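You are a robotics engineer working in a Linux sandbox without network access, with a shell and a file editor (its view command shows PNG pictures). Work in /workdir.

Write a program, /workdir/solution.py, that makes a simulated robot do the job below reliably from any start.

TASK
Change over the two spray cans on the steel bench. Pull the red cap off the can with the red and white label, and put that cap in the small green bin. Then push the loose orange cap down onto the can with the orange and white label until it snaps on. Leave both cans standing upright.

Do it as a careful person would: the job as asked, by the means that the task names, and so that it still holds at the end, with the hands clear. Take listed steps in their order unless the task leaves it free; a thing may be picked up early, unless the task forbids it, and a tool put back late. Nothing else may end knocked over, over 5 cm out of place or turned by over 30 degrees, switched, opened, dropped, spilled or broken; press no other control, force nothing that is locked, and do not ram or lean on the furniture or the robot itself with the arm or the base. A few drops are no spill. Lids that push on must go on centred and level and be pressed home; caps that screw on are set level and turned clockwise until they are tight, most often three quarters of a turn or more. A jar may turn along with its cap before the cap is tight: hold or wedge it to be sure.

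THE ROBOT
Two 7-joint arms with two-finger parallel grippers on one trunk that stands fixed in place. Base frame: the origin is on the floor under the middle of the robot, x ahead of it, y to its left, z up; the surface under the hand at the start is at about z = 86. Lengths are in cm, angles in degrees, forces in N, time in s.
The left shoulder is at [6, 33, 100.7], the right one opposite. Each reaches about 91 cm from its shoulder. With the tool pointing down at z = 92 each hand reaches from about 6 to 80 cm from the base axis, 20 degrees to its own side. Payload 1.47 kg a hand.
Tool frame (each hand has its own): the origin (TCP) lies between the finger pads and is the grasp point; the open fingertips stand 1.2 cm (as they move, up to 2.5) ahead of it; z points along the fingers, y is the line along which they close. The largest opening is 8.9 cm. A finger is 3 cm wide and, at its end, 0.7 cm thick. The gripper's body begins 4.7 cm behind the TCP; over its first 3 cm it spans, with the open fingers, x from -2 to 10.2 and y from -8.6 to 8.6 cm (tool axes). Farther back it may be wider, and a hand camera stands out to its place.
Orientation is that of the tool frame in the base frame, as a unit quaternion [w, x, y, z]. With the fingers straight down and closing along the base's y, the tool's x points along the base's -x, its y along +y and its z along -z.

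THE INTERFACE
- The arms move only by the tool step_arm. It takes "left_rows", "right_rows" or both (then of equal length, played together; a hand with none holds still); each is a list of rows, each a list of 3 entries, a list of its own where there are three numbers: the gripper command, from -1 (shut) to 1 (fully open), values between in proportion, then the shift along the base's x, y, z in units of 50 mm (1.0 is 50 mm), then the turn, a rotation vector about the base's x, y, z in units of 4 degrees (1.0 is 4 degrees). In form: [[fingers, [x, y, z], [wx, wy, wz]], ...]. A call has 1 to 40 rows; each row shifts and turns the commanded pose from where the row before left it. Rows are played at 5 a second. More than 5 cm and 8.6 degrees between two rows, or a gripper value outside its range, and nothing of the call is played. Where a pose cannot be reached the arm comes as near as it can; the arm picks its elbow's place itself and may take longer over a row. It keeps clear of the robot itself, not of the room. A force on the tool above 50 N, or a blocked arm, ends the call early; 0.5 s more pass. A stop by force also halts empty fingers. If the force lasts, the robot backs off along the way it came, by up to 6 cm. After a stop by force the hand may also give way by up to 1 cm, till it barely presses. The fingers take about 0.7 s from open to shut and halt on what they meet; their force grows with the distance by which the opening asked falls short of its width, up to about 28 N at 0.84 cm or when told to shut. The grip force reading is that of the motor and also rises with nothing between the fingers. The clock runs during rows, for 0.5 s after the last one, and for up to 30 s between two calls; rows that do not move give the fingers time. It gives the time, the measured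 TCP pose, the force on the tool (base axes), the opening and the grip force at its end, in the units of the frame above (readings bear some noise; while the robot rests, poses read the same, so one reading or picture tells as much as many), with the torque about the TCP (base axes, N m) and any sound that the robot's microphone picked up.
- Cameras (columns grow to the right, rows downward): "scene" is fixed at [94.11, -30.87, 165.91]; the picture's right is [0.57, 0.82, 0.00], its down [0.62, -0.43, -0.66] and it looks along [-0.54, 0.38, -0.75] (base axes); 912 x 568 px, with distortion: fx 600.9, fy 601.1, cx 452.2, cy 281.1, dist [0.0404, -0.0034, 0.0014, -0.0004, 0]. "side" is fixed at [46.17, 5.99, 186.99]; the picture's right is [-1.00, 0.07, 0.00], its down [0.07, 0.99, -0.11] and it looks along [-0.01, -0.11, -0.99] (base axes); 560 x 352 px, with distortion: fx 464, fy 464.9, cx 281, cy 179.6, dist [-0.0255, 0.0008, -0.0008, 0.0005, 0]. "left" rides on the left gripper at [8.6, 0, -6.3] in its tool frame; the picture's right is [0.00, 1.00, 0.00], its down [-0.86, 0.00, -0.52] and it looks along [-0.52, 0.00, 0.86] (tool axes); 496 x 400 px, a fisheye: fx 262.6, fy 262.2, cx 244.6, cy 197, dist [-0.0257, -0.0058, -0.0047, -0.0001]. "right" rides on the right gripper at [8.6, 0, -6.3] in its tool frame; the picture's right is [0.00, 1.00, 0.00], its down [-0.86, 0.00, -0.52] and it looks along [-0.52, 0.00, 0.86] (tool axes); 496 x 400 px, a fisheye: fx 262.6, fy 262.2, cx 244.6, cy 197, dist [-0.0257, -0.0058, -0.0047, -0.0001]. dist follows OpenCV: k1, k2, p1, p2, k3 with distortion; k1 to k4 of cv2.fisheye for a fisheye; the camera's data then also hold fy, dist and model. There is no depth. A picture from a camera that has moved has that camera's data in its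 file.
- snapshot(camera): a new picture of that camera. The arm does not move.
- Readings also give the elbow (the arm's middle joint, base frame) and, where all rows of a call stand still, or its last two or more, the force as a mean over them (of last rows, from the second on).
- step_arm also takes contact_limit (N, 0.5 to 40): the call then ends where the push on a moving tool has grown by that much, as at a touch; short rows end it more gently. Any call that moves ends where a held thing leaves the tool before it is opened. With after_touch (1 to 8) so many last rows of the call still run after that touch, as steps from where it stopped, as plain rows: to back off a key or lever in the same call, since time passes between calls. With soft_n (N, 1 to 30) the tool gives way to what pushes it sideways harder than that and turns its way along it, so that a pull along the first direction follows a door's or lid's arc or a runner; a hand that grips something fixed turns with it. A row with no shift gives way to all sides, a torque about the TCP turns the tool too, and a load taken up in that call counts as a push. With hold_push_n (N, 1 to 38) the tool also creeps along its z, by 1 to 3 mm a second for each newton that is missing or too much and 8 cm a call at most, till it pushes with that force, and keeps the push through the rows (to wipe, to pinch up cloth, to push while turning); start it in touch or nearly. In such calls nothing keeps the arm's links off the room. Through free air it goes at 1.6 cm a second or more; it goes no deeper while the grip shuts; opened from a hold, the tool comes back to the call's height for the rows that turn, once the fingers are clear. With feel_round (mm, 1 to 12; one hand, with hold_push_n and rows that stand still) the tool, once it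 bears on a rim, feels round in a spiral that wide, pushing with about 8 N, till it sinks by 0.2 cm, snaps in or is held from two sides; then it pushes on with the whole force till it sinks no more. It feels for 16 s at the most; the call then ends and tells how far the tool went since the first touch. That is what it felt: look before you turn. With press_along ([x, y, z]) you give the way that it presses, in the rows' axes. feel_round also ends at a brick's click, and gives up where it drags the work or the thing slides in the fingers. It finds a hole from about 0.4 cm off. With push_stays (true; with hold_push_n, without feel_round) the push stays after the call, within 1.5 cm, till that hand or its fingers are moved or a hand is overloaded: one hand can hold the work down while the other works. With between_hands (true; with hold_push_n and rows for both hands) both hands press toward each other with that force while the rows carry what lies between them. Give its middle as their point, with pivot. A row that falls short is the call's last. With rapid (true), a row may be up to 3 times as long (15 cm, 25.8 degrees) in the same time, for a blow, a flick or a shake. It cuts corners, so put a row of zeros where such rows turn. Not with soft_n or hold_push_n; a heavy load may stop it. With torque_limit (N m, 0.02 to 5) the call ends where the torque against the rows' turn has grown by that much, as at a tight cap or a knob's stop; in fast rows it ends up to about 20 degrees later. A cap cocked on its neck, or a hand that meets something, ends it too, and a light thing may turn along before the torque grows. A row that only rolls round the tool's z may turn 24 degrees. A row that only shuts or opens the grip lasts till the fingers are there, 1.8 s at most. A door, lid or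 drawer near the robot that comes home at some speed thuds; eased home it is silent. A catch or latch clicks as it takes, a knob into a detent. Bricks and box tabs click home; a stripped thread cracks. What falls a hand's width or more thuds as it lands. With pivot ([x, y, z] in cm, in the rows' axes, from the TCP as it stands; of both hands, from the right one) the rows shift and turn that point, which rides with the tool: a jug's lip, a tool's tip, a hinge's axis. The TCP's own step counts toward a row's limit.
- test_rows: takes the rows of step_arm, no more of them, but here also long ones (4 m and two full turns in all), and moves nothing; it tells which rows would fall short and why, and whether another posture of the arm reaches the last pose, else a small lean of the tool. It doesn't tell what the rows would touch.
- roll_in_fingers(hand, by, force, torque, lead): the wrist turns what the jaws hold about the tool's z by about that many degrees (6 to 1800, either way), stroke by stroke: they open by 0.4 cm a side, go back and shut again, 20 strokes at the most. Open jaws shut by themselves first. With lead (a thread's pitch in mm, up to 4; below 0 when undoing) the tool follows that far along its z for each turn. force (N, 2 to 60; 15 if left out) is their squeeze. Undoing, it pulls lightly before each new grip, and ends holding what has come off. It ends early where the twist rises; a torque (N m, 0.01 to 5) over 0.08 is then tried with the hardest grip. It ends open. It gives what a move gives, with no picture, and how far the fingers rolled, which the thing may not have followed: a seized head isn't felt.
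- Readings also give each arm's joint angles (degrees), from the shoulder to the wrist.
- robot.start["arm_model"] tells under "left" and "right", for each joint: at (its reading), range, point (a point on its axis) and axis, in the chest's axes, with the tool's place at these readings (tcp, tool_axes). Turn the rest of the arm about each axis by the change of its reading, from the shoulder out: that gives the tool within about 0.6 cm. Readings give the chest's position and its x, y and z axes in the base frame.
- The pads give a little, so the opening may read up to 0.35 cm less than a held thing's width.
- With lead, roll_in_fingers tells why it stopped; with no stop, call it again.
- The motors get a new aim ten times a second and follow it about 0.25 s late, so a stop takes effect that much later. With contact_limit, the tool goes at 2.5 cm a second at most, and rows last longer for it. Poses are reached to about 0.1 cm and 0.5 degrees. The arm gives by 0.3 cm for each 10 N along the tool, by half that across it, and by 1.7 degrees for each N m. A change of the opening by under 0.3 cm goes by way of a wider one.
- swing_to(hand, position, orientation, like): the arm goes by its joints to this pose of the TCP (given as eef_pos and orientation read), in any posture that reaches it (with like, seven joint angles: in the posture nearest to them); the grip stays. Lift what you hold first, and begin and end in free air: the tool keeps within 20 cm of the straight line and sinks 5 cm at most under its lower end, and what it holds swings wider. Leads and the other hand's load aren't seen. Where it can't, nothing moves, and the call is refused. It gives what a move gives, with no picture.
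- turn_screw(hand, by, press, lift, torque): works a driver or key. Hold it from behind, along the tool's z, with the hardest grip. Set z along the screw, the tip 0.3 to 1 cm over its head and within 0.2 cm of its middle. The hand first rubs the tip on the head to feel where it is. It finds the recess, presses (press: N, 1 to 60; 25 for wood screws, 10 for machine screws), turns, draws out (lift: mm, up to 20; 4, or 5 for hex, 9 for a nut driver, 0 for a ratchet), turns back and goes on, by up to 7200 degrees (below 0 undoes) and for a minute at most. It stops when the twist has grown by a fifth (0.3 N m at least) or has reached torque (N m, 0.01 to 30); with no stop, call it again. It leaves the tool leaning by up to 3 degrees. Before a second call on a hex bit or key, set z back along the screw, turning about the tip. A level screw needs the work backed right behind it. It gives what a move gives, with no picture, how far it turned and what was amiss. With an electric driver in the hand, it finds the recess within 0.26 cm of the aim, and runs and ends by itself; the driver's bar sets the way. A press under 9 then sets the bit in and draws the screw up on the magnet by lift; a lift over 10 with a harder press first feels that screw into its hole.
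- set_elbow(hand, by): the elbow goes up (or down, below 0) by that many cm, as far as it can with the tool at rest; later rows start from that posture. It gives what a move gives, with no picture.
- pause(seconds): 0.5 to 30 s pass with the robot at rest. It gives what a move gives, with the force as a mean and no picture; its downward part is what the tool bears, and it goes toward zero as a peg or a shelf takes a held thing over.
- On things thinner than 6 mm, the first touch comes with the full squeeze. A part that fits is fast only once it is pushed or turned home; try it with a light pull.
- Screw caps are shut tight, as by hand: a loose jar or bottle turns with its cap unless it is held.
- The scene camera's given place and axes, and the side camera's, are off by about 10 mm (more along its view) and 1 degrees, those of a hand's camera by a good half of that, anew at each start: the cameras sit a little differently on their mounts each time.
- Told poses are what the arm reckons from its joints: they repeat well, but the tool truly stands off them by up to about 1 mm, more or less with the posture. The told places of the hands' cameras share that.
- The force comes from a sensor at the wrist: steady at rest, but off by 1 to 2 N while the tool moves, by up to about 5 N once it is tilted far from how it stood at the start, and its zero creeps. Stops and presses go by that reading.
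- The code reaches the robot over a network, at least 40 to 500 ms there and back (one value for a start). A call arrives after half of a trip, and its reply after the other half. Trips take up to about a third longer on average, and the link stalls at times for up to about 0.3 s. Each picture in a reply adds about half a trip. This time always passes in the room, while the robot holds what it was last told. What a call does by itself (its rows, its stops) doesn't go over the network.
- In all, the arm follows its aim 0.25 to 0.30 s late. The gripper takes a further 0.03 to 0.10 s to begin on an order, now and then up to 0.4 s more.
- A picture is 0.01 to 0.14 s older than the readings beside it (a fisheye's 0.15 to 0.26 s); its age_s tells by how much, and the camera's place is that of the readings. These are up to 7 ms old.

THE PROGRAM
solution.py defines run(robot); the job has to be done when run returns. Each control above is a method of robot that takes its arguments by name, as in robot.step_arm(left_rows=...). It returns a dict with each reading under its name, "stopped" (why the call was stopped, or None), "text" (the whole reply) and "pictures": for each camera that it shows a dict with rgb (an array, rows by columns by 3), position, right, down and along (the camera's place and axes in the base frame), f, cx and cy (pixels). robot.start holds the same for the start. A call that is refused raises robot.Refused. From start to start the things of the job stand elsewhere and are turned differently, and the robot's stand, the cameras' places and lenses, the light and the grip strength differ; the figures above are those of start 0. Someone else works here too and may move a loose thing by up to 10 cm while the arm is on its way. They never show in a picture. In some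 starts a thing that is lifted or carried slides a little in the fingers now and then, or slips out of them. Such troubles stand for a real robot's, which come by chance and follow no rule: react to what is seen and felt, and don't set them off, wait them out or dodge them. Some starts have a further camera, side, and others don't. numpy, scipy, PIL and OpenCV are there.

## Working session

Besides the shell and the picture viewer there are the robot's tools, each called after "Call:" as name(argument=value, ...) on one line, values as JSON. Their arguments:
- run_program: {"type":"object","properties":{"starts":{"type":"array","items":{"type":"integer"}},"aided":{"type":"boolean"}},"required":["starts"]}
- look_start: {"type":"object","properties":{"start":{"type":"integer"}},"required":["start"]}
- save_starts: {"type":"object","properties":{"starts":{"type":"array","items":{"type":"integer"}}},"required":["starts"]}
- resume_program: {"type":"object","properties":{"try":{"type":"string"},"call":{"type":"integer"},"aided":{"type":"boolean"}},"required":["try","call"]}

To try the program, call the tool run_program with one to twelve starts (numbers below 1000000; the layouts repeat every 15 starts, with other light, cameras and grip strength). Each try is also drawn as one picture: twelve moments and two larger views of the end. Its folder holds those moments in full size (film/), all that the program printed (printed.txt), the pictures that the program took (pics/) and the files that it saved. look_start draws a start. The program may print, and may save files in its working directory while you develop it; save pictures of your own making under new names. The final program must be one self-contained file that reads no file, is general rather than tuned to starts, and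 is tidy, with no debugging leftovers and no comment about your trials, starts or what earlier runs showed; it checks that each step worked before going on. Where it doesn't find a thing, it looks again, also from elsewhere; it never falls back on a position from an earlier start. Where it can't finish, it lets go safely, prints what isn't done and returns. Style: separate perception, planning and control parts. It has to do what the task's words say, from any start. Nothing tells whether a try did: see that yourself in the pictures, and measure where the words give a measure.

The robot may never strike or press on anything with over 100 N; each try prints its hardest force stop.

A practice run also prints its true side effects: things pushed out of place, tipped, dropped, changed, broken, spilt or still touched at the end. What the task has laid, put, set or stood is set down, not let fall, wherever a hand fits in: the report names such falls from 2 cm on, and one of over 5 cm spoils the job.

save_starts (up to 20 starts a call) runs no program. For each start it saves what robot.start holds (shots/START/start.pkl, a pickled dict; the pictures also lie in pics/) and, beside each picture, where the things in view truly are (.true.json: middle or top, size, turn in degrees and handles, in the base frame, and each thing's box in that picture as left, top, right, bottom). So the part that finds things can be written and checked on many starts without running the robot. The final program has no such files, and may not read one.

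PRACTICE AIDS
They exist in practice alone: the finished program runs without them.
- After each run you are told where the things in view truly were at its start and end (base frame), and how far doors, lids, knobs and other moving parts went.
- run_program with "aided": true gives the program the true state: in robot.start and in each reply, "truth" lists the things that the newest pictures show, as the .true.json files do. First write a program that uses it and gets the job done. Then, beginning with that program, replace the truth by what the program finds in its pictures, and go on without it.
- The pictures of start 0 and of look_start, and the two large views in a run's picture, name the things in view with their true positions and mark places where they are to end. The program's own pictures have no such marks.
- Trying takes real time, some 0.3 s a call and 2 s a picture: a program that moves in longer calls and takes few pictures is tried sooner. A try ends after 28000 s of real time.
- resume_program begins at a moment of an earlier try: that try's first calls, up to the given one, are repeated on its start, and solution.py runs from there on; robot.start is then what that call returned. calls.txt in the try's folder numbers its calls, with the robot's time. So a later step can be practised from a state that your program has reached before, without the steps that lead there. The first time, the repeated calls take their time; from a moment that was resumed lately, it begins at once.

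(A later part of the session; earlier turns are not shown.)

Call:
run_program(starts=[2,7,8,9,11,12,14,20,16,18], aided=true)

```text
start 2: the program ran to its end; ended at 178 s after 127 calls; force stops 0; side effects: none; picture: runs/009_start2/film.png
truly, at the start (base frame, cm): penetrating oil can middle [47.4, 12.0, 94.1], turned -90.0 degrees; lid middle [47.4, 12.0, 101.3], turned -90.0 degrees; small green bin middle [72.3, 9.8, 89.0], turned 156.0 degrees; brake cleaner can middle [47.4, -10.0, 94.1], turned -90.0 degrees; lid middle [42.0, 0.0, 88.3], turned -90.0 degrees
truly, at the end (base frame, cm): penetrating oil can middle [47.4, 12.0, 94.1], turned -90.0 degrees; lid middle [72.3, 9.9, 88.8], turned -123.0 degrees; small green bin middle [72.3, 9.8, 89.0], turned 156.0 degrees; brake cleaner can middle [47.4, -10.0, 94.1], turned -95.0 degrees; steel cross member middle [65.0, -36.5, 87.9], turned -89.0 degrees; lid middle [47.4, -10.0, 101.3], turned -113.0 degrees; steel cross member middle [67.4, 31.0, 87.9], turned -2.0 degrees; part sensor plunger middle [74.2, -60.0, 90.5], slid to -0.0 (shut 0.0, open 0.6); red jig clamp arm middle [81.1, -64.5, 99.4], turned to 88.0 degrees (shut -3.0, open 91.0); steel cross member middle [87.0, -37.0, 87.9], turned -92.0 degrees
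truly, parts that move: part sensor plunger slides from 0 (shut) to 6 (open) mm: -0 at the start, -0 to -0 on the way, -0 at the end; red jig clamp arm turns from -3 (shut) to 91 (open) degrees: 88 at the start, 88 to 88 on the way, 88 at the end
Done.

start 7: the program ran to its end; ended at 182 s after 127 calls; force stops 0; side effects: none; picture: runs/009_start7/film.png
truly, at the start (base frame, cm): penetrating oil can middle [50.0, 12.0, 94.1], turned -90.0 degrees; lid middle [50.0, 12.0, 101.3], turned -90.0 degrees; small green bin middle [70.8, -3.7, 89.0], turned 172.0 degrees; brake cleaner can middle [50.0, -10.0, 94.1], turned -90.0 degrees; lid middle [42.0, 0.0, 88.3], turned -90.0 degrees
truly, at the end (base frame, cm): penetrating oil can middle [50.0, 12.0, 94.1], turned -90.0 degrees; lid middle [70.8, -3.6, 88.8], turned -94.0 degrees; small green bin middle [70.8, -3.7, 89.0], turned 172.0 degrees; brake cleaner can middle [49.9, -10.1, 94.1], turned -90.0 degrees; lid middle [49.9, -10.1, 101.3], turned -102.0 degrees; steel cross member middle [65.0, -36.5, 87.9], turned -88.0 degrees; steel cross member middle [70.0, 31.0, 87.9], turned -2.0 degrees; part sensor plunger middle [74.2, -60.0, 90.5], slid to -0.0 (shut 0.0, open 0.6)
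truly, parts that move: part sensor plunger slides from 0 (shut) to 6 (open) mm: -0 at the start, -0 to -0 on the way, -0 at the end; red jig clamp arm turns from -3 (shut) to 91 (open) degrees: 88 at the start, 88 to 88 on the way, 88 at the end
Done.

start 8: the program ran to its end; ended at 164 s after 133 calls; force stops 0; side effects: none; picture: runs/009_start8/film.png
truly, at the start (base frame, cm): penetrating oil can middle [51.7, 2.0, 94.1], turned -122.0 degrees; lid middle [51.7, 2.0, 101.3], turned -122.0 degrees; small green bin middle [68.1, 0.0, 89.0], turned -3.0 degrees; brake cleaner can middle [51.7, -15.7, 94.1], turned 101.0 degrees; lid middle [37.0, -5.0, 88.3], turned -90.0 degrees
truly, at the end (base frame, cm): penetrating oil can middle [51.8, 2.0, 94.1], turned -121.0 degrees; lid middle [68.2, 0.2, 88.8], turned -126.0 degrees; small green bin middle [68.1, 0.0, 89.0], turned -3.0 degrees; brake cleaner can middle [51.5, -15.7, 94.1], turned 101.0 degrees; lid middle [51.5, -15.7, 101.3], turned -116.0 degrees; steel cross member middle [60.0, -41.5, 87.9], turned -88.0 degrees; steel cross member middle [67.0, 26.0, 87.9], turned -2.0 degrees; steel cross member middle [82.0, -42.0, 87.9], turned -92.0 degrees; part sensor plunger middle [69.2, -65.0, 90.5], slid to -0.0 (shut 0.0, open 0.6); red jig clamp arm middle [76.1, -69.5, 99.4], turned to 88.0 degrees (shut -3.0, open 91.0)
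truly, parts that move: part sensor plunger slides from 0 (shut) to 6 (open) mm: -0 at the start, -0 to -0 on the way, -0 at the end; red jig clamp arm turns from -3 (shut) to 91 (open) degrees: 88 at the start, 88 to 88 on the way, 88 at the end
Done.

start 9: the program ran to its end; ended at 197 s after 127 calls; force stops 0; side effects: none; picture: runs/009_start9/film.png
truly, at the start (base frame, cm): penetrating oil can middle [37.0, 17.0, 94.1], turned -90.0 degrees; lid middle [37.0, 17.0, 101.3], turned -90.0 degrees; small green bin middle [63.0, 7.1, 89.0], turned -30.0 degrees; brake cleaner can middle [56.1, -8.5, 94.1], turned 89.0 degrees; lid middle [42.0, 5.0, 88.3], turned -90.0 degrees; steel cross member middle [57.0, 36.0, 87.9], turned -2.0 degrees
truly, at the end (base frame, cm): penetrating oil can middle [36.9, 17.0, 94.1], turned -90.0 degrees; lid middle [63.0, 7.3, 88.8], turned -89.0 degrees; small green bin middle [63.0, 7.1, 89.0], turned -30.0 degrees; brake cleaner can middle [55.9, -8.5, 94.1], turned 87.0 degrees; steel cross member middle [57.0, 36.0, 87.9], turned -2.0 degrees; lid middle [55.9, -8.5, 101.3], turned -114.0 degrees; steel cross member middle [65.0, -31.5, 87.9], turned -89.0 degrees; part sensor plunger middle [74.2, -55.0, 90.5], slid to -0.0 (shut 0.0, open 0.6); red jig clamp arm middle [81.1, -59.5, 99.4], turned to 88.0 degrees (shut -3.0, open 91.0); part sensor plunger middle [62.8, -70.0, 90.5], slid to -0.0 (shut 0.0, open 0.6)
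truly, parts that move: part sensor plunger slides from 0 (shut) to 6 (open) mm: -0 at the start, -0 to -0 on the way, -0 at the end; red jig clamp arm turns from -3 (shut) to 91 (open) degrees: 88 at the start, 88 to 88 on the way, 88 at the end
Done.

start 11: the program ran to its end; ended at 158 s after 127 calls; force stops 0; side effects: none; picture: runs/009_start11/film.png
truly, at the start (base frame, cm): penetrating oil can middle [56.7, 6.2, 94.1], turned 139.0 degrees; lid middle [56.7, 6.2, 101.3], turned 139.0 degrees; small green bin middle [78.3, -7.5, 89.0], turned 47.0 degrees; brake cleaner can middle [48.7, -18.9, 94.1], turned -5.0 degrees; lid middle [32.0, -10.0, 88.3], turned -90.0 degrees; steel cross member middle [59.9, 21.0, 87.9], turned -2.0 degrees
truly, at the end (base frame, cm): penetrating oil can middle [56.5, 6.2, 94.1], turned 139.0 degrees; lid middle [79.3, -8.2, 88.8], turned 34.0 degrees; small green bin middle [78.3, -7.5, 89.0], turned 47.0 degrees; brake cleaner can middle [48.6, -18.9, 94.1], turned -5.0 degrees; lid middle [48.6, -18.9, 101.3], turned -149.0 degrees; steel cross member middle [55.0, -46.5, 87.9], turned -89.0 degrees; steel cross member middle [59.9, 21.0, 87.9], turned -2.0 degrees; steel cross member middle [77.0, -47.0, 87.9], turned -92.0 degrees; part sensor plunger middle [64.2, -70.0, 90.5], slid to -0.0 (shut 0.0, open 0.6); red jig clamp arm middle [71.0, -74.5, 99.4], turned to 88.0 degrees (shut -3.0, open 91.0)
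truly, parts that move: part sensor plunger slides from 0 (shut) to 6 (open) mm: -0 at the start, -0 to -0 on the way, -0 at the end; red jig clamp arm turns from -3 (shut) to 91 (open) degrees: 88 at the start, 88 to 88 on the way, 88 at the end
Done.

start 12: the program ran to its end; ended at 209 s after 133 calls; force stops 0; side effects: none; picture: runs/009_start12/film.png
truly, at the start (base frame, cm): penetrating oil can middle [56.0, 10.1, 94.1], turned -80.0 degrees; lid middle [56.0, 10.1, 101.3], turned -80.0 degrees; small green bin middle [68.2, -12.2, 89.0], turned 129.0 degrees; brake cleaner can middle [45.8, -9.9, 94.1], turned 64.0 degrees; lid middle [32.0, -10.0, 88.3], turned -90.0 degrees
truly, at the end (base frame, cm): penetrating oil can middle [56.1, 10.0, 94.1], turned -79.0 degrees; lid middle [68.4, -12.1, 88.8], turned -120.0 degrees; small green bin middle [68.2, -12.2, 89.0], turned 129.0 degrees; brake cleaner can middle [45.7, -9.8, 94.1], turned 64.0 degrees; steel cross member middle [55.0, -46.5, 87.9], turned -89.0 degrees; lid middle [45.7, -9.8, 101.3], turned -83.0 degrees; steel cross member middle [77.0, -47.0, 87.9], turned -92.0 degrees; steel cross member middle [77.3, 21.0, 87.9], turned -2.0 degrees; part sensor plunger middle [64.2, -70.0, 90.5], slid to -0.0 (shut 0.0, open 0.6); red jig clamp arm middle [71.0, -74.5, 99.4], turned to 88.0 degrees (shut -3.0, open 91.0)
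truly, parts that move: part sensor plunger slides from 0 (shut) to 6 (open) mm: -0 at the start, -0 to -0 on the way, -0 at the end; red jig clamp arm turns from -3 (shut) to 91 (open) degrees: 88 at the start, 88 to 88 on the way, 88 at the end
Done.

start 14: the program ran to its end; ended at 161 s after 127 calls; force stops 0; side effects: none; picture: runs/009_start14/film.png
truly, at the start (base frame, cm): penetrating oil can middle [58.9, 6.5, 94.1], turned 50.0 degrees; lid middle [58.9, 6.5, 101.3], turned 50.0 degrees; small green bin middle [75.5, 7.9, 89.0], turned 102.0 degrees; brake cleaner can middle [58.9, -14.5, 94.1], turned 118.0 degrees; lid middle [42.0, 0.0, 88.3], turned -90.0 degrees
truly, at the end (base frame, cm): penetrating oil can middle [59.1, 6.5, 94.1], turned 49.0 degrees; lid middle [75.6, 7.8, 88.8], turned 139.0 degrees; small green bin middle [75.5, 7.9, 89.0], turned 102.0 degrees; brake cleaner can middle [58.8, -14.6, 94.1], turned 117.0 degrees; lid middle [58.8, -14.6, 101.3], turned -122.0 degrees; steel cross member middle [60.1, 31.0, 87.9], turned -2.0 degrees; steel cross member middle [65.0, -36.5, 87.9], turned -88.0 degrees; part sensor plunger middle [74.2, -60.0, 90.5], slid to -0.0 (shut 0.0, open 0.6); red jig clamp arm middle [81.1, -64.5, 99.4], turned to 88.0 degrees (shut -3.0, open 91.0); steel cross member middle [87.0, -37.0, 87.9], turned -92.0 degrees
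truly, parts that move: red jig clamp arm turns from -3 (shut) to 91 (open) degrees: 88 at the start, 88 to 88 on the way, 88 at the end; part sensor plunger slides from 0 (shut) to 6 (open) mm: -0 at the start, -0 to -0 on the way, -0 at the end
Done.

start 20: the program ran to its end; ended at 151 s after 127 calls; force stops 0; side effects: none; picture: runs/009_start20/film.png
truly, at the start (base frame, cm): penetrating oil can middle [59.3, 11.7, 94.1], turned -40.0 degrees; lid middle [59.3, 11.7, 101.3], turned -40.0 degrees; small green bin middle [89.4, -3.9, 89.0], turned 83.0 degrees; brake cleaner can middle [58.7, -4.8, 94.1], turned 128.0 degrees; lid middle [42.0, 0.0, 88.3], turned -90.0 degrees
truly, at the end (base frame, cm): penetrating oil can middle [59.5, 11.6, 94.1], turned -39.0 degrees; lid middle [90.3, -5.3, 88.8], turned -79.0 degrees; small green bin middle [89.4, -3.9, 89.0], turned 83.0 degrees; brake cleaner can middle [58.6, -4.9, 94.1], turned 128.0 degrees; steel cross member middle [65.0, -36.5, 87.9], turned -89.0 degrees; lid middle [58.6, -4.9, 101.3], turned -104.0 degrees; part sensor plunger middle [74.2, -60.0, 90.5], slid to -0.0 (shut 0.0, open 0.6); red jig clamp arm middle [81.1, -64.5, 99.4], turned to 88.0 degrees (shut -3.0, open 91.0); steel cross member middle [86.1, 31.0, 87.9], turned -2.0 degrees; steel cross member middle [87.0, -37.0, 87.9], turned -92.0 degrees
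truly, parts that move: part sensor plunger slides from 0 (shut) to 6 (open) mm: -0 at the start, -0 to -0 on the way, -0 at the end; red jig clamp arm turns from -3 (shut) to 91 (open) degrees: 88 at the start, 88 to 88 on the way, 88 at the end
Done.

start 16: the program ran to its end; ended at 209 s after 129 calls; force stops 0; side effects: none; picture: runs/009_start16/film.png
truly, at the start (base frame, cm): penetrating oil can middle [52.4, 13.8, 94.1], turned 105.0 degrees; lid middle [52.4, 13.8, 101.3], turned 105.0 degrees; small green bin middle [69.7, 9.0, 89.0], turned 105.0 degrees; brake cleaner can middle [50.5, -10.3, 94.1], turned 130.0 degrees; lid middle [37.0, 0.0, 88.3], turned -90.0 degrees; steel cross member middle [61.0, 31.0, 87.9], turned -2.0 degrees; steel cross member middle [60.0, -36.5, 87.9], turned -89.0 degrees
truly, at the end (base frame, cm): penetrating oil can middle [52.5, 13.8, 94.1], turned 106.0 degrees; lid middle [69.9, 9.1, 88.8], turned 45.0 degrees; small green bin middle [69.7, 9.0, 89.0], turned 105.0 degrees; brake cleaner can middle [50.2, -10.6, 94.1], turned 133.0 degrees; steel cross member middle [60.0, -36.5, 87.9], turned -89.0 degrees; steel cross member middle [61.0, 31.0, 87.9], turned -2.0 degrees; lid middle [50.2, -10.6, 101.3], turned -104.0 degrees; part sensor plunger middle [69.2, -60.0, 90.5], slid to -0.0 (shut 0.0, open 0.6); red jig clamp arm middle [76.1, -64.5, 99.4], turned to 88.0 degrees (shut -3.0, open 91.0); steel cross member middle [82.0, -37.0, 87.9], turned -92.0 degrees
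truly, parts that move: part sensor plunger slides from 0 (shut) to 6 (open) mm: -0 at the start, -0 to -0 on the way, -0 at the end; red jig clamp arm turns from -3 (shut) to 91 (open) degrees: 88 at the start, 88 to 88 on the way, 88 at the end
Done.

start 18: the program ran to its end; ended at 173 s after 127 calls; force stops 0; side effects: none; picture: runs/009_start18/film.png
truly, at the start (base frame, cm): penetrating oil can middle [45.7, 17.0, 94.1], turned -90.0 degrees; lid middle [45.7, 17.0, 101.3], turned -90.0 degrees; small green bin middle [67.4, 8.6, 89.0], turned 139.0 degrees; brake cleaner can middle [45.7, -5.0, 94.1], turned -90.0 degrees; lid middle [42.0, 5.0, 88.3], turned -90.0 degrees
truly, at the end (base frame, cm): penetrating oil can middle [45.7, 17.0, 94.1], turned -90.0 degrees; lid middle [67.5, 8.7, 88.8], turned -124.0 degrees; small green bin middle [67.4, 8.6, 89.0], turned 139.0 degrees; brake cleaner can middle [45.6, -4.9, 94.1], turned -88.0 degrees; steel cross member middle [65.7, 36.0, 87.9], turned -2.0 degrees; steel cross member middle [65.0, -31.5, 87.9], turned -88.0 degrees; lid middle [45.6, -4.9, 101.3], turned -87.0 degrees; part sensor plunger middle [74.2, -55.0, 90.5], slid to -0.0 (shut 0.0, open 0.6); red jig clamp arm middle [81.1, -59.5, 99.4], turned to 88.0 degrees (shut -3.0, open 91.0); part sensor plunger middle [62.8, -70.0, 90.5], slid to -0.0 (shut 0.0, open 0.6)
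truly, parts that move: red jig clamp arm turns from -3 (shut) to 91 (open) degrees: 88 at the start, 88 to 88 on the way, 88 at the end; part sensor plunger slides from 0 (shut) to 6 (open) mm: -0 at the start, -0 to -0 on the way, -0 at the end
Done.
```

Call:
run_program(starts=[1001,1002,1003,1004,1005,1006,1007,1008,1009,1010,1011,1012])

```text
start 1001: the program ran to its end; ended at 250 s after 177 calls; force stops 0; side effects: none; picture: runs/010_start1001/film.png
truly, at the start (base frame, cm): penetrating oil can middle [56.7, 6.2, 94.1], turned 139.0 degrees; lid middle [56.7, 6.2, 101.3], turned 139.0 degrees; small green bin middle [78.3, -7.5, 89.0], turned 48.0 degrees; brake cleaner can middle [48.7, -18.9, 94.1], turned -5.0 degrees; lid middle [32.0, -10.0, 88.3], turned -90.0 degrees; steel cross member middle [59.9, 21.0, 87.9], turned -2.0 degrees
truly, at the end (base frame, cm): penetrating oil can middle [56.8, 6.2, 94.1], turned 140.0 degrees; lid middle [79.3, -8.3, 88.8], turned 34.0 degrees; small green bin middle [78.3, -7.5, 89.0], turned 47.0 degrees; brake cleaner can middle [48.7, -18.8, 94.1], turned -5.0 degrees; lid middle [48.7, -18.8, 101.3], turned -79.0 degrees; steel cross member middle [55.0, -46.5, 87.9], turned -88.0 degrees; steel cross member middle [59.9, 21.0, 87.9], turned -2.0 degrees; steel cross member middle [77.0, -47.0, 87.9], turned -92.0 degrees; part sensor plunger middle [64.2, -70.0, 90.5], slid to -0.0 (shut 0.0, open 0.6); red jig clamp arm middle [71.1, -74.5, 99.4], turned to 88.0 degrees (shut -3.0, open 91.0)
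truly, parts that move: part sensor plunger slides from 0 (shut) to 6 (open) mm: -0 at the start, -0 to -0 on the way, -0 at the end; red jig clamp arm turns from -3 (shut) to 91 (open) degrees: 88 at the start, 88 to 88 on the way, 88 at the end
Trying again: the left hand didn't arrive: stopped in row 11 (left hand): the held thing left the tool; the co
Done.

start 1002: the program ran to its end; ended at 275 s after 159 calls; force stops 0; side effects: none; picture: runs/010_start1002/film.png
truly, at the start (base frame, cm): penetrating oil can middle [56.0, 10.1, 94.1], turned -80.0 degrees; lid middle [56.0, 10.1, 101.3], turned -80.0 degrees; small green bin middle [68.2, -12.2, 89.0], turned 129.0 degrees; brake cleaner can middle [45.8, -9.9, 94.1], turned 64.0 degrees; lid middle [32.0, -10.0, 88.3], turned -90.0 degrees
truly, at the end (base frame, cm): penetrating oil can middle [56.0, 10.1, 94.1], turned -80.0 degrees; lid middle [68.4, -12.2, 88.8], turned -119.0 degrees; small green bin middle [68.2, -12.2, 89.0], turned 129.0 degrees; brake cleaner can middle [45.7, -9.8, 94.1], turned 61.0 degrees; steel cross member middle [55.0, -46.5, 87.9], turned -89.0 degrees; lid middle [45.7, -9.8, 101.3], turned -118.0 degrees; steel cross member middle [77.0, -47.0, 87.9], turned -92.0 degrees; part sensor plunger middle [64.2, -70.0, 90.5], slid to -0.0 (shut 0.0, open 0.6); steel cross member middle [77.3, 21.0, 87.9], turned -2.0 degrees; red jig clamp arm middle [71.0, -74.5, 99.4], turned to 88.0 degrees (shut -3.0, open 91.0)
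truly, parts that move: part sensor plunger slides from 0 (shut) to 6 (open) mm: -0 at the start, -0 to -0 on the way, -0 at the end; red jig clamp arm turns from -3 (shut) to 91 (open) degrees: 88 at the start, 88 to 88 on the way, 88 at the end
Trying again: the left hand didn't arrive: stopped in row 13 (left hand): the held thing left the tool; the co
Done.

start 1003: the program ran to its end; ended at 167 s after 134 calls; force stops 0; side effects: none; picture: runs/010_start1003/film.png
truly, at the start (base frame, cm): penetrating oil can middle [72.2, 21.7, 94.1], turned 77.0 degrees; lid middle [72.2, 21.7, 101.3], turned 77.0 degrees; small green bin middle [90.6, -3.7, 89.0], turned -95.0 degrees; brake cleaner can middle [72.5, 3.0, 94.1], turned 41.0 degrees; lid middle [47.0, 5.0, 88.3], turned -90.0 degrees
truly, at the end (base frame, cm): penetrating oil can middle [72.3, 21.7, 94.1], turned 78.0 degrees; lid middle [92.1, -5.3, 88.8], turned 41.0 degrees; small green bin middle [90.6, -3.7, 89.0], turned -95.0 degrees; brake cleaner can middle [72.4, 3.2, 94.1], turned 40.0 degrees; steel cross member middle [70.0, -31.5, 87.9], turned -89.0 degrees; lid middle [72.4, 3.2, 101.3], turned -49.0 degrees; part sensor plunger middle [79.2, -55.0, 90.5], slid to -0.0 (shut 0.0, open 0.6)
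truly, parts that move: part sensor plunger slides from 0 (shut) to 6 (open) mm: -0 at the start, -0 to -0 on the way, -0 at the end
Done.

start 1004: the program ran to its end; ended at 174 s after 127 calls; force stops 0; side effects: none; picture: runs/010_start1004/film.png
truly, at the start (base frame, cm): penetrating oil can middle [58.9, 6.5, 94.1], turned 50.0 degrees; lid middle [58.9, 6.5, 101.3], turned 50.0 degrees; small green bin middle [75.5, 7.9, 89.0], turned 102.0 degrees; brake cleaner can middle [58.9, -14.5, 94.1], turned 118.0 degrees; lid middle [42.0, 0.0, 88.3], turned -90.0 degrees
truly, at the end (base frame, cm): penetrating oil can middle [58.9, 6.5, 94.1], turned 50.0 degrees; lid middle [75.7, 7.8, 88.8], turned 133.0 degrees; small green bin middle [75.5, 7.9, 89.0], turned 102.0 degrees; brake cleaner can middle [58.8, -14.6, 94.1], turned 119.0 degrees; lid middle [58.8, -14.6, 101.3], turned -116.0 degrees; steel cross member middle [65.0, -36.5, 87.9], turned -89.0 degrees; steel cross member middle [60.1, 31.0, 87.9], turned -2.0 degrees; part sensor plunger middle [74.2, -60.0, 90.5], slid to -0.0 (shut 0.0, open 0.6); red jig clamp arm middle [81.1, -64.5, 99.4], turned to 88.0 degrees (shut -3.0, open 91.0); steel cross member middle [87.0, -37.0, 87.9], turned -92.0 degrees
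truly, parts that move: red jig clamp arm turns from -3 (shut) to 91 (open) degrees: 88 at the start, 88 to 88 on the way, 88 at the end; part sensor plunger slides from 0 (shut) to 6 (open) mm: -0 at the start, -0 to -0 on the way, -0 at the end
Done.

start 1005: the program ran to its end; ended at 178 s after 127 calls; force stops 0; side effects: none; picture: runs/010_start1005/film.png
truly, at the start (base frame, cm): penetrating oil can middle [49.0, 12.0, 94.1], turned -90.0 degrees; lid middle [49.0, 12.0, 101.3], turned -90.0 degrees; small green bin middle [70.0, 8.2, 89.0], turned 13.0 degrees; brake cleaner can middle [59.0, -14.8, 94.1], turned -110.0 degrees; lid middle [42.0, 0.0, 88.3], turned -90.0 degrees
truly, at the end (base frame, cm): penetrating oil can middle [49.0, 12.0, 94.1], turned -89.0 degrees; lid middle [70.1, 8.0, 88.8], turned -70.0 degrees; small green bin middle [70.0, 8.2, 89.0], turned 13.0 degrees; brake cleaner can middle [57.1, -14.6, 94.1], turned -110.0 degrees; lid middle [57.1, -14.6, 101.3], turned -122.0 degrees; steel cross member middle [65.0, -36.5, 87.9], turned -88.0 degrees; steel cross member middle [69.0, 31.0, 87.9], turned -2.0 degrees; part sensor plunger middle [74.2, -60.0, 90.5], slid to -0.0 (shut 0.0, open 0.6); red jig clamp arm middle [81.1, -64.5, 99.4], turned to 88.0 degrees (shut -3.0, open 91.0); steel cross member middle [87.0, -37.0, 87.9], turned -92.0 degrees
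truly, parts that move: part sensor plunger slides from 0 (shut) to 6 (open) mm: -0 at the start, -0 to -0 on the way, -0 at the end; red jig clamp arm turns from -3 (shut) to 91 (open) degrees: 88 at the start, 88 to 88 on the way, 88 at the end
Done.

start 1006: the program ran to its end; ended at 167 s after 129 calls; force stops 0; side effects: none; picture: runs/010_start1006/film.png
truly, at the start (base frame, cm): penetrating oil can middle [52.4, 13.8, 94.1], turned 105.0 degrees; lid middle [52.4, 13.8, 101.3], turned 105.0 degrees; small green bin middle [69.7, 9.0, 89.0], turned 105.0 degrees; brake cleaner can middle [50.5, -10.3, 94.1], turned 130.0 degrees; lid middle [37.0, 0.0, 88.3], turned -90.0 degrees; steel cross member middle [61.0, 31.0, 87.9], turned -2.0 degrees
truly, at the end (base frame, cm): penetrating oil can middle [52.4, 13.8, 94.1], turned 105.0 degrees; lid middle [69.9, 9.0, 88.8], turned 29.0 degrees; small green bin middle [69.7, 9.0, 89.0], turned 105.0 degrees; brake cleaner can middle [50.3, -10.6, 94.1], turned 133.0 degrees; steel cross member middle [60.0, -36.5, 87.9], turned -89.0 degrees; steel cross member middle [61.0, 31.0, 87.9], turned -2.0 degrees; lid middle [50.3, -10.6, 101.3], turned -104.0 degrees; part sensor plunger middle [69.2, -60.0, 90.5], slid to -0.0 (shut 0.0, open 0.6); red jig clamp arm middle [76.1, -64.5, 99.4], turned to 88.0 degrees (shut -3.0, open 91.0); steel cross member middle [82.0, -37.0, 87.9], turned -92.0 degrees
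truly, parts that move: part sensor plunger slides from 0 (shut) to 6 (open) mm: -0 at the start, -0 to -0 on the way, -0 at the end; red jig clamp arm turns from -3 (shut) to 91 (open) degrees: 88 at the start, 88 to 88 on the way, 88 at the end
Done.

start 1007: the program ran to its end; ended at 226 s after 127 calls; force stops 0; side effects: none; picture: runs/010_start1007/film.png
truly, at the start (base frame, cm): penetrating oil can middle [47.4, 12.0, 94.1], turned -90.0 degrees; lid middle [47.4, 12.0, 101.3], turned -90.0 degrees; small green bin middle [72.3, 9.8, 89.0], turned 156.0 degrees; brake cleaner can middle [47.4, -10.0, 94.1], turned -90.0 degrees; lid middle [42.0, 0.0, 88.3], turned -90.0 degrees
truly, at the end (base frame, cm): penetrating oil can middle [47.6, 11.9, 94.1], turned -89.0 degrees; lid middle [72.4, 9.9, 88.8], turned -120.0 degrees; small green bin middle [72.3, 9.8, 89.0], turned 156.0 degrees; brake cleaner can middle [47.3, -9.8, 94.1], turned -92.0 degrees; lid middle [47.3, -9.8, 101.3], turned -97.0 degrees; steel cross member middle [67.4, 31.0, 87.9], turned -2.0 degrees; steel cross member middle [65.0, -36.5, 87.9], turned -88.0 degrees; part sensor plunger middle [74.2, -60.0, 90.5], slid to -0.0 (shut 0.0, open 0.6)
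truly, parts that move: part sensor plunger slides from 0 (shut) to 6 (open) mm: -0 at the start, -0 to -0 on the way, -0 at the end
Done.

start 1008: the program ran to its end; ended at 154 s after 127 calls; force stops 0; side effects: none; picture: runs/010_start1008/film.png
truly, at the start (base frame, cm): penetrating oil can middle [45.7, 17.0, 94.1], turned -90.0 degrees; lid middle [45.7, 17.0, 101.3], turned -90.0 degrees; small green bin middle [67.4, 8.6, 89.0], turned 139.0 degrees; brake cleaner can middle [45.7, -5.0, 94.1], turned -90.0 degrees; lid middle [42.0, 5.0, 88.3], turned -90.0 degrees
truly, at the end (base frame, cm): penetrating oil can middle [45.6, 17.0, 94.1], turned -91.0 degrees; lid middle [67.5, 8.8, 88.8], turned -136.0 degrees; small green bin middle [67.4, 8.6, 89.0], turned 139.0 degrees; brake cleaner can middle [46.3, -5.7, 94.1], turned -89.0 degrees; steel cross member middle [65.0, -31.5, 87.9], turned -89.0 degrees; steel cross member middle [65.7, 36.0, 87.9], turned -2.0 degrees; lid middle [46.3, -5.7, 101.3], turned -107.0 degrees; part sensor plunger middle [74.2, -55.0, 90.5], slid to -0.0 (shut 0.0, open 0.6); red jig clamp arm middle [81.1, -59.5, 99.4], turned to 88.0 degrees (shut -3.0, open 91.0); part sensor plunger middle [62.8, -70.0, 90.5], slid to -0.0 (shut 0.0, open 0.6); steel cross member middle [87.0, -32.0, 87.9], turned -92.0 degrees
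truly, parts that move: part sensor plunger slides from 0 (shut) to 6 (open) mm: -0 at the start, -0 to -0 on the way, -0 at the end; red jig clamp arm turns from -3 (shut) to 91 (open) degrees: 88 at the start, 88 to 88 on the way, 88 at the end
Done.

start 1009: the program ran to its end; ended at 194 s after 127 calls; force stops 0; side effects: none; picture: runs/010_start1009/film.png
truly, at the start (base frame, cm): penetrating oil can middle [59.4, 21.8, 94.1], turned -109.0 degrees; lid middle [59.4, 21.8, 101.3], turned -109.0 degrees; small green bin middle [77.9, 6.9, 89.0], turned 38.0 degrees; brake cleaner can middle [55.3, -7.1, 94.1], turned 163.0 degrees; lid middle [37.0, 5.0, 88.3], turned -90.0 degrees
truly, at the end (base frame, cm): penetrating oil can middle [59.5, 21.9, 94.1], turned -109.0 degrees; lid middle [77.8, 6.9, 88.8], turned -73.0 degrees; small green bin middle [77.9, 6.9, 89.0], turned 38.0 degrees; brake cleaner can middle [55.3, -7.2, 94.1], turned 164.0 degrees; steel cross member middle [64.8, 36.0, 87.9], turned -2.0 degrees; steel cross member middle [60.0, -31.5, 87.9], turned -89.0 degrees; lid middle [55.3, -7.2, 101.3], turned -110.0 degrees; part sensor plunger middle [69.2, -55.0, 90.5], slid to -0.0 (shut 0.0, open 0.6); red jig clamp arm middle [76.1, -59.5, 99.4], turned to 88.0 degrees (shut -3.0, open 91.0); part sensor plunger middle [57.8, -70.0, 90.5], slid to -0.0 (shut 0.0, open 0.6); steel cross member middle [82.0, -32.0, 87.9], turned -92.0 degrees
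truly, parts that move: part sensor plunger slides from 0 (shut) to 6 (open) mm: -0 at the start, -0 to -0 on the way, -0 at the end; red jig clamp arm turns from -3 (shut) to 91 (open) degrees: 88 at the start, 88 to 88 on the way, 88 at the end
Not done: the red can isn't seen standing.

start 1010: the program ran to its end; ended at 185 s after 129 calls; force stops 0; side effects: none; picture: runs/010_start1010/film.png
truly, at the start (base frame, cm): penetrating oil can middle [59.3, 11.7, 94.1], turned -40.0 degrees; lid middle [59.3, 11.7, 101.3], turned -40.0 degrees; small green bin middle [89.4, -3.9, 89.0], turned 83.0 degrees; brake cleaner can middle [58.7, -4.8, 94.1], turned 128.0 degrees; lid middle [42.0, 0.0, 88.3], turned -90.0 degrees
truly, at the end (base frame, cm): penetrating oil can middle [59.4, 11.7, 94.1], turned -39.0 degrees; lid middle [89.5, -5.3, 88.8], turned -80.0 degrees; small green bin middle [89.4, -3.9, 89.0], turned 83.0 degrees; brake cleaner can middle [58.4, -5.0, 94.1], turned 127.0 degrees; steel cross member middle [65.0, -36.5, 87.9], turned -88.0 degrees; lid middle [58.4, -5.0, 101.3], turned -114.0 degrees; part sensor plunger middle [74.2, -60.0, 90.5], slid to -0.0 (shut 0.0, open 0.6); red jig clamp arm middle [81.1, -64.5, 99.4], turned to 88.0 degrees (shut -3.0, open 91.0); steel cross member middle [86.1, 31.0, 87.9], turned -2.0 degrees; steel cross member middle [87.0, -37.0, 87.9], turned -92.0 degrees
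truly, parts that move: red jig clamp arm turns from -3 (shut) to 91 (open) degrees: 88 at the start, 88 to 88 on the way, 88 at the end; part sensor plunger slides from 0 (shut) to 6 (open) mm: -0 at the start, -0 to -0 on the way, -0 at the end
Done.

start 1011: the program ran to its end; ended at 268 s after 191 calls; force stops 0; side effects: none; picture: runs/010_start1011/film.png
truly, at the start (base frame, cm): penetrating oil can middle [59.7, 8.4, 94.1], turned 72.0 degrees; lid middle [59.7, 8.4, 101.3], turned 72.0 degrees; small green bin middle [88.9, 2.5, 89.0], turned -26.0 degrees; brake cleaner can middle [57.5, -4.7, 94.1], turned 39.0 degrees; lid middle [42.0, 5.0, 88.3], turned -90.0 degrees
truly, at the end (base frame, cm): penetrating oil can middle [59.8, 8.4, 94.1], turned 73.0 degrees; lid middle [87.8, 3.1, 88.8], turned 10.0 degrees; small green bin middle [88.9, 2.5, 89.0], turned -26.0 degrees; brake cleaner can middle [57.4, -4.6, 94.1], turned 38.0 degrees; steel cross member middle [65.0, -31.5, 87.9], turned -89.0 degrees; lid middle [57.4, -4.6, 101.3], turned -116.0 degrees; part sensor plunger middle [74.2, -55.0, 90.5], slid to -0.0 (shut 0.0, open 0.6); red jig clamp arm middle [81.1, -59.5, 99.4], turned to 88.0 degrees (shut -3.0, open 91.0); part sensor plunger middle [62.8, -70.0, 90.5], slid to -0.0 (shut 0.0, open 0.6); steel cross member middle [87.0, -32.0, 87.9], turned -92.0 degrees; steel cross member middle [82.5, 36.0, 87.9], turned -2.0 degrees
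truly, parts that move: part sensor plunger slides from 0 (shut) to 6 (open) mm: -0 at the start, -0 to -0 on the way, -0 at the end; red jig clamp arm turns from -3 (shut) to 91 (open) degrees: 88 at the start, 88 to 88 on the way, 88 at the end
Trying again: the right hand didn't arrive: stopped in row 11 (right hand): the held thing left the tool; the 
Trying again: the left hand didn't arrive: stopped in row 33 (left hand): the held thing left the tool; the co
Done.

start 1012: the program ran to its end; ended at 464 s after 297 calls; force stops 0; side effects: none; picture: runs/010_start1012/film.png
truly, at the start (base frame, cm): penetrating oil can middle [50.0, 12.0, 94.1], turned -90.0 degrees; lid middle [50.0, 12.0, 101.3], turned -90.0 degrees; small green bin middle [70.8, -3.7, 89.0], turned 172.0 degrees; brake cleaner can middle [50.0, -10.0, 94.1], turned -90.0 degrees; lid middle [42.0, 0.0, 88.3], turned -90.0 degrees
truly, at the end (base frame, cm): penetrating oil can middle [50.6, 11.7, 94.1], turned -85.0 degrees; lid middle [70.8, -3.6, 88.8], turned -87.0 degrees; small green bin middle [70.8, -3.7, 89.0], turned 172.0 degrees; brake cleaner can middle [50.0, -10.1, 94.1], turned -93.0 degrees; steel cross member middle [65.0, -36.5, 87.9], turned -89.0 degrees; lid middle [50.0, -10.1, 101.3], turned -111.0 degrees; steel cross member middle [70.0, 31.0, 87.9], turned -2.0 degrees; part sensor plunger middle [74.2, -60.0, 90.5], slid to -0.0 (shut 0.0, open 0.6); red jig clamp arm middle [81.1, -64.5, 99.4], turned to 88.0 degrees (shut -3.0, open 91.0); steel cross member middle [87.0, -37.0, 87.9], turned -92.0 degrees
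truly, parts that move: red jig clamp arm turns from -3 (shut) to 91 (open) degrees: 88 at the start, 88 to 88 on the way, 88 at the end; part sensor plunger slides from 0 (shut) to 6 (open) mm: -0 at the start, -0 to -0 on the way, -0 at the end
Trying again: the red cap has moved.
Trying again: the red cap has moved.
Trying again: the red cap has moved.
Trying again: the red cap has moved.
Done.
```

```bash
cd /workdir && cut -c1-200 runs/010_start1012/detail.txt | grep -v " n3 limNone" | head -75
```

```text
   LOOK0 1.0s | rcap [ 49.9  11.8 101.3] | ocap [41.8 -0.3 88.3] | gbin [70.7 -4.1] | rcan [50.  11.8] | ocan [ 49.9 -10.3]
   t6.8 r n22 limNone [ 54.  -37.  116.   55.1   0.   45. ] F [0.3, -0.1, 0.3] w 8.88 J [ 29 -17 -45 110  33  69 -80] 
   t12.7 l n22 limNone [ 54.   37.  116.  -54.8  -0.   45.1] F [-0.2, 0.1, -0.1] w 8.88 J [ 28 -17 -44 110  33  68 -80] 
   LOOK1 0.2s | rcap [ 50.   12.  101.3] | ocap [42.1 -0.  88.3] | gbin [70.9 -3.7] | rcan [50.1 12. ] | ocan [50.1 -9.9]
   t26.6 l n11 limNone [ 50.6  18.  110.2 -95.7   0.1  12.8] F [-0.1, 0.5, -0.4] w 8.88 J [  41    9  -57  114   74  105 -124] 
   LOOK2 0.2s | rcap [ 50.   12.  101.3] | ocap [42.1  0.  88.3] | gbin [70.8 -3.7] | rcan [50.1 12. ] | ocan [50.1 -9.9]
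   t35.8 l n14 lim6.0 [ 50.6  18.5  95.3 -95.6   0.2   5. ] F [-0.2, 0.2, 0.3] w 8.88 J [  30   33  -49  118   85  117 -147] 
   LOOK3 0.2s | rcap [ 50.   11.9 101.3] | ocap [42.1  0.  88.3] | gbin [70.8 -3.7] | rcan [50.1 12. ] | ocan [50.1 -9.9]
   t40.5 l n4 lim6.0 [ 50.3  14.8  95.3 -95.6   0.2   5. ] F [-0.1, 0.2, 0.2] w 8.88 J [  35   31  -49  120   88  113 -146] 
   LOOK4 0.2s | rcap [ 50.   11.9 101.3] | ocap [42.1  0.  88.3] | gbin [70.8 -3.7] | rcan [50. 12.] | ocan [50.1 -9.9]
   t44.9 l n4 lim6.0 [ 50.1  11.9  95.3 -95.5  -0.4   4.9] F [-0.1, 0.2, 0.2] w 8.88 J [  38   29  -48  122   90  110 -145] 
   LOOK5 0.2s | rcap [ 50.   11.9 101.3] | ocap [42.1  0.  88.3] | gbin [70.8 -3.7] | rcan [50.  12.1] | ocan [50.1 -9.9]
   t57.1 r n19 limNone [ 50.   11.7 113.3  92.4   0.   59.8] F [-0.3, 0.2, 0.4] w 8.88 J [ 54  17 -21  78  33  72 -64] 
   LOOK6 0.3s | rcap [ 50.1  12.  101.3] | ocap [42.1  0.  88.3] | gbin [70.9 -3.6] | ocan [50.1 -9.9]
   t62.7 r n6 lim6.0 [ 50.1  11.8 107.9  92.4  -0.1  60.3] F [0.1, 0.2, 0.5] w 8.88 J [ 54  16 -20  87  34  64 -68] 
   LOOK7 0.9s | rcap [70.8 -3.6 88.8] | ocap [42.1  0.  88.3] | gbin [70.8 -3.6] | ocan [50.1 -9.9]
Trying again: the red cap has moved.
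   t71.7 l n15 limNone [ 54.   37.  116.  -55.    0.1  45.2] F [-0.1, 0.3, -0.2] w 8.84 J [ 30 -17 -45 110  32  68 -79] 
   t76.8 r n18 limNone [ 53.9 -37.  116.   55.2   0.1  45.1] F [0.2, 0.2, 0.4] w 8.88 J [ 32 -18 -47 110  32  68 -79] 
   LOOK8 0.3s | rcap [ 50.1  12.  101.3] | ocap [42.1  0.  88.3] | gbin [70.9 -3.6] | rcan [50.1 12.1] | ocan [50.1 -9.9]
   t91.1 l n11 limNone [ 50.7  18.  110.3 -95.6  -0.1  13.1] F [-0.2, 0.1, 0.2] w 8.84 J [  46   10  -63  113   75  106 -124] 
   LOOK9 0.2s | rcap [ 50.1  12.  101.3] | ocap [42.1  0.1 88.3] | gbin [70.9 -3.6] | rcan [50.2 12.1] | ocan [50.1 -9.9]
   t100.2 l n14 lim6.0 [ 50.6  18.5  95.4 -95.3  -0.1   5.2] F [-0.3, 0.1, 0.3] w 8.84 J [  32   34  -52  118   86  119 -147] 
   LOOK10 0.2s | rcap [ 50.1  12.  101.3] | ocap [42.1  0.1 88.3] | gbin [70.9 -3.6] | rcan [50.1 12.1] | ocan [50.1 -9.9]
   t105.0 l n4 lim6.0 [ 50.4  15.   95.3 -95.3  -0.1   5. ] F [-0.3, 0.3, 0.1] w 8.84 J [  36   32  -51  120   89  114 -146] 
   LOOK11 0.2s | rcap [ 50.1  12.  101.3] | ocap [42.1  0.1 88.3] | gbin [70.9 -3.6] | rcan [50.1 12.1] | ocan [50.1 -9.9]
   t109.4 l n4 lim6.0 [ 50.2  12.   95.2 -95.3  -0.1   5.2] F [-0.2, 0.2, 0.1] w 8.84 J [  40   30  -51  122   92  111 -145] 
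   LOOK12 0.2s | rcap [ 50.1  12.  101.3] | ocap [42.1  0.1 88.3] | gbin [70.8 -3.6] | rcan [50.1 12.2] | ocan [50.1 -9.9]
   t121.6 r n19 limNone [ 50.1  11.7 113.4  88.9  -0.   59.7] F [0.2, 0.0, 0.7] w 8.88 J [ 56  16 -22  80  32  70 -61] 
   LOOK13 0.3s | rcap [ 50.2  12.  101.3] | ocap [42.1  0.  88.3] | gbin [70.9 -3.6] | ocan [50.2 -9.9]
   t127.2 r n6 lim6.0 [ 50.2  11.8 107.8  89.   -0.1  60.2] F [0.2, 0.6, 0.7] w 8.88 J [ 56  15 -21  88  33  62 -64] 
   LOOK14 1.1s | rcap [70.9 -3.6 88.8] | ocap [42.1  0.  88.3] | gbin [70.9 -3.7] | ocan [50.2 -9.9]
Trying again: the red cap has moved.
   t136.7 l n16 limNone [ 54.   37.  116.1 -55.   -0.   45.1] F [-0.1, 0.0, 0.0] w 8.84 J [ 32 -18 -47 110  32  68 -79] 
   t141.8 r n18 limNone [ 54.1 -37.  116.   55.    0.2  45. ] F [0.7, 0.0, 0.3] w 8.88 J [ 38 -20 -51 110  29  67 -77] 
   LOOK15 0.3s | rcap [ 50.2  12.  101.3] | ocap [42.1  0.  88.3] | gbin [70.9 -3.7] | rcan [50.3 12. ] | ocan [50.1 -9.9]
   t157.3 l n11 limNone [ 50.8  17.9 110.3 -95.5   0.   13.2] F [-0.3, 0.0, 0.0] w 8.84 J [  50   11  -66  113   76  107 -124] 
   LOOK16 0.2s | rcap [ 50.3  12.  101.3] | ocap [42.1  0.1 88.3] | gbin [70.9 -3.7] | rcan [50.3 12.1] | ocan [50.2 -9.9]
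   t166.6 l n14 lim6.0 [ 50.8  18.5  95.3 -95.5   0.1   5.2] F [-0.4, -0.1, -0.1] w 8.84 J [  33   36  -54  117   87  120 -147] 
   LOOK17 0.2s | rcap [ 50.2  12.  101.3] | ocap [42.2  0.  88.3] | gbin [70.9 -3.7] | rcan [50.3 12. ] | ocan [50.2 -9.9]
   t171.2 l n4 lim6.0 [ 50.5  15.   95.4 -95.4   0.1   4.6] F [-0.4, 0.2, 0.0] w 8.84 J [  38   34  -54  120   90  116 -146] 
   LOOK18 0.2s | rcap [ 50.3  12.  101.3] | ocap [42.2  0.  88.3] | gbin [70.9 -3.7] | rcan [50.3 12. ] | ocan [50.2 -9.9]
   t175.6 l n4 lim6.0 [ 50.3  11.9  95.3 -95.5   0.2   5.2] F [-0.4, 0.1, 0.2] w 8.84 J [  42   32  -52  122   92  112 -145] 
   LOOK19 0.2s | rcap [ 50.2  11.9 101.3] | ocap [42.1  0.1 88.3] | gbin [70.9 -3.7] | rcan [50.3 12.2] | ocan [50.2 -9.9]
   t188.1 r n19 limNone [ 50.2  11.8 113.4  89.9  -0.1  60.3] F [0.4, 0.1, 0.7] w 8.88 J [ 60  17 -29  78  34  72 -63] 
   LOOK20 0.3s | rcap [ 50.5  11.9 101.3] | ocap [42.2  0.  88.3] | gbin [70.9 -3.7] | ocan [50.2 -9.9]
   t193.5 r n6 lim6.0 [ 50.5  11.7 107.9  89.9  -0.1  59.7] F [0.2, 0.1, 0.5] w 8.88 J [ 61  17 -27  87  36  63 -67] 
   LOOK21 1.0s | rcap [70.9 -3.7 88.8] | ocap [42.2  0.  88.3] | gbin [70.9 -3.7] | ocan [50.2 -9.9]
Trying again: the red cap has moved.
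   t203.0 l n16 limNone [ 54.   37.  116.  -55.    0.   45.2] F [-0.3, 0.1, 0.0] w 8.88 J [ 34 -18 -48 110  31  68 -78] 
   t208.2 r n19 limNone [ 54.  -37.  116.   55.    0.1  45.1] F [0.3, 0.1, 0.6] w 8.88 J [ 35 -19 -49 111  30  67 -78] 
   LOOK22 0.3s | rcap [ 50.4  11.9 101.3] | ocap [42.2  0.  88.3] | gbin [70.9 -3.7] | rcan [50.5 12. ] | ocan [ 50.2 -10. ]
   t223.1 l n11 limNone [ 51.   17.9 110.3 -95.2  -0.   13. ] F [-0.7, 0.3, 0.3] w 8.88 J [  52   14  -71  113   78  109 -125] 
   LOOK23 0.2s | rcap [ 50.4  11.9 101.3] | ocap [42.2  0.1 88.3] | gbin [71.  -3.7] | rcan [50.5 12. ] | ocan [ 50.2 -10. ]
   t232.4 l n14 lim6.0 [ 51.   18.4  95.3 -95.2  -0.    5.2] F [-0.2, 0.0, 0.2] w 8.88 J [  34   37  -56  117   89  121 -147] 
   LOOK24 0.2s | rcap [ 50.4  11.9 101.3] | ocap [42.2  0.  88.3] | gbin [70.9 -3.7] | rcan [50.5 11.9] | ocan [50.2 -9.9]
   t237.3 l n4 lim6.0 [ 50.6  14.9  95.3 -95.3   0.    4.7] F [-0.3, 0.0, 0.1] w 8.88 J [  39   35  -55  120   92  118 -146] 
   LOOK25 0.2s | rcap [ 50.5  11.9 101.3] | ocap [42.2  0.  88.3] | gbin [71.  -3.7] | rcan [50.5 11.9] | ocan [ 50.2 -10. ]
   t241.7 l n4 lim6.0 [ 50.5  11.9  95.4 -95.9   0.    5.1] F [-0.5, 0.2, 0.1] w 8.88 J [  43   33  -54  121   93  114 -144] 
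   LOOK26 0.2s | rcap [ 50.4  11.9 101.3] | ocap [42.2  0.  88.3] | gbin [70.9 -3.7] | rcan [50.5 12.1] | ocan [50.2 -9.9]
   t254.1 r n19 limNone [ 50.4  11.7 113.4  91.8   0.   59.8] F [0.4, 0.1, 0.5] w 8.88 J [ 58  18 -27  77  35  73 -65] 
   LOOK27 0.3s | rcap [ 50.7  11.8 101.3] | ocap [42.2  0.  88.3] | gbin [71.  -3.7] | ocan [50.2 -9.9]
   t259.7 r n6 lim6.0 [ 50.7  11.6 107.9  91.6  -0.1  59.8] F [0.1, 0.0, 0.6] w 8.88 J [ 58  17 -26  86  36  65 -69] 
   LOOK28 1.0s | rcap [70.9 -3.7 88.8] | ocap [42.2  0.  88.3] | gbin [70.9 -3.7] | ocan [50.2 -9.9]
Trying again: the red cap has moved.
   t268.7 l n13 limNone [ 54.   37.  116.  -55.   -0.1  45.1] F [-0.4, -0.1, -0.1] w 8.88 J [  75   29 -120  106   69  100 -100] 
   t273.8 r n17 limNone [ 54.  -37.  116.1  55.1  -0.1  45.1] F [0.6, 0.4, 0.3] w 8.88 J [ 41 -21 -53 111  26  66 -75] 
   LOOK29 0.3s | rcap [ 50.6  11.9 101.3] | ocap [42.2  0.1 88.3] | gbin [71.  -3.7] | rcan [50.6 11.9] | ocan [50.2 -9.9]
   t288.3 l n11 limNone [ 51.2  17.8 110.3 -95.2  -0.1  13. ] F [-0.4, 0.2, 0.3] w 8.88 J [  54   16  -73  112   80  111 -125] 
   LOOK30 0.2s | rcap [ 50.6  11.8 101.3] | ocap [42.2  0.1 88.3] | gbin [71.  -3.7] | rcan [50.7 11.9] | ocan [ 50.2 -10. ]
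   t297.6 l n14 lim6.0 [ 51.2  18.4  95.3 -95.2   0.2   4.7] F [-0.6, 0.1, 0.0] w 8.88 J [  35   38  -56  117   90  122 -147] 
   LOOK31 0.2s | rcap [ 50.7  11.8 101.3] | ocap [42.3  0.  88.3] | gbin [71.  -3.7] | rcan [50.7 11.9] | ocan [50.3 -9.9]
   t302.3 l n4 lim6.0 [ 50.9  14.8  95.2 -95.3   0.2   5.1] F [-0.4, 0.3, 0.3] w 8.88 J [  40   36  -57  120   92  118 -146] 
   LOOK32 0.2s | rcap [ 50.7  11.9 101.3] | ocap [42.3  0.  88.3] | gbin [71.  -3.7] | rcan [50.7 11.9] | ocan [50.3 -9.9]
   t306.7 l n4 lim6.0 [ 50.7  11.9  95.4 -95.3  -0.3   5. ] F [-0.4, 0.3, 0.0] w 8.88 J [  44   34  -55  121   94  114 -144] 
```

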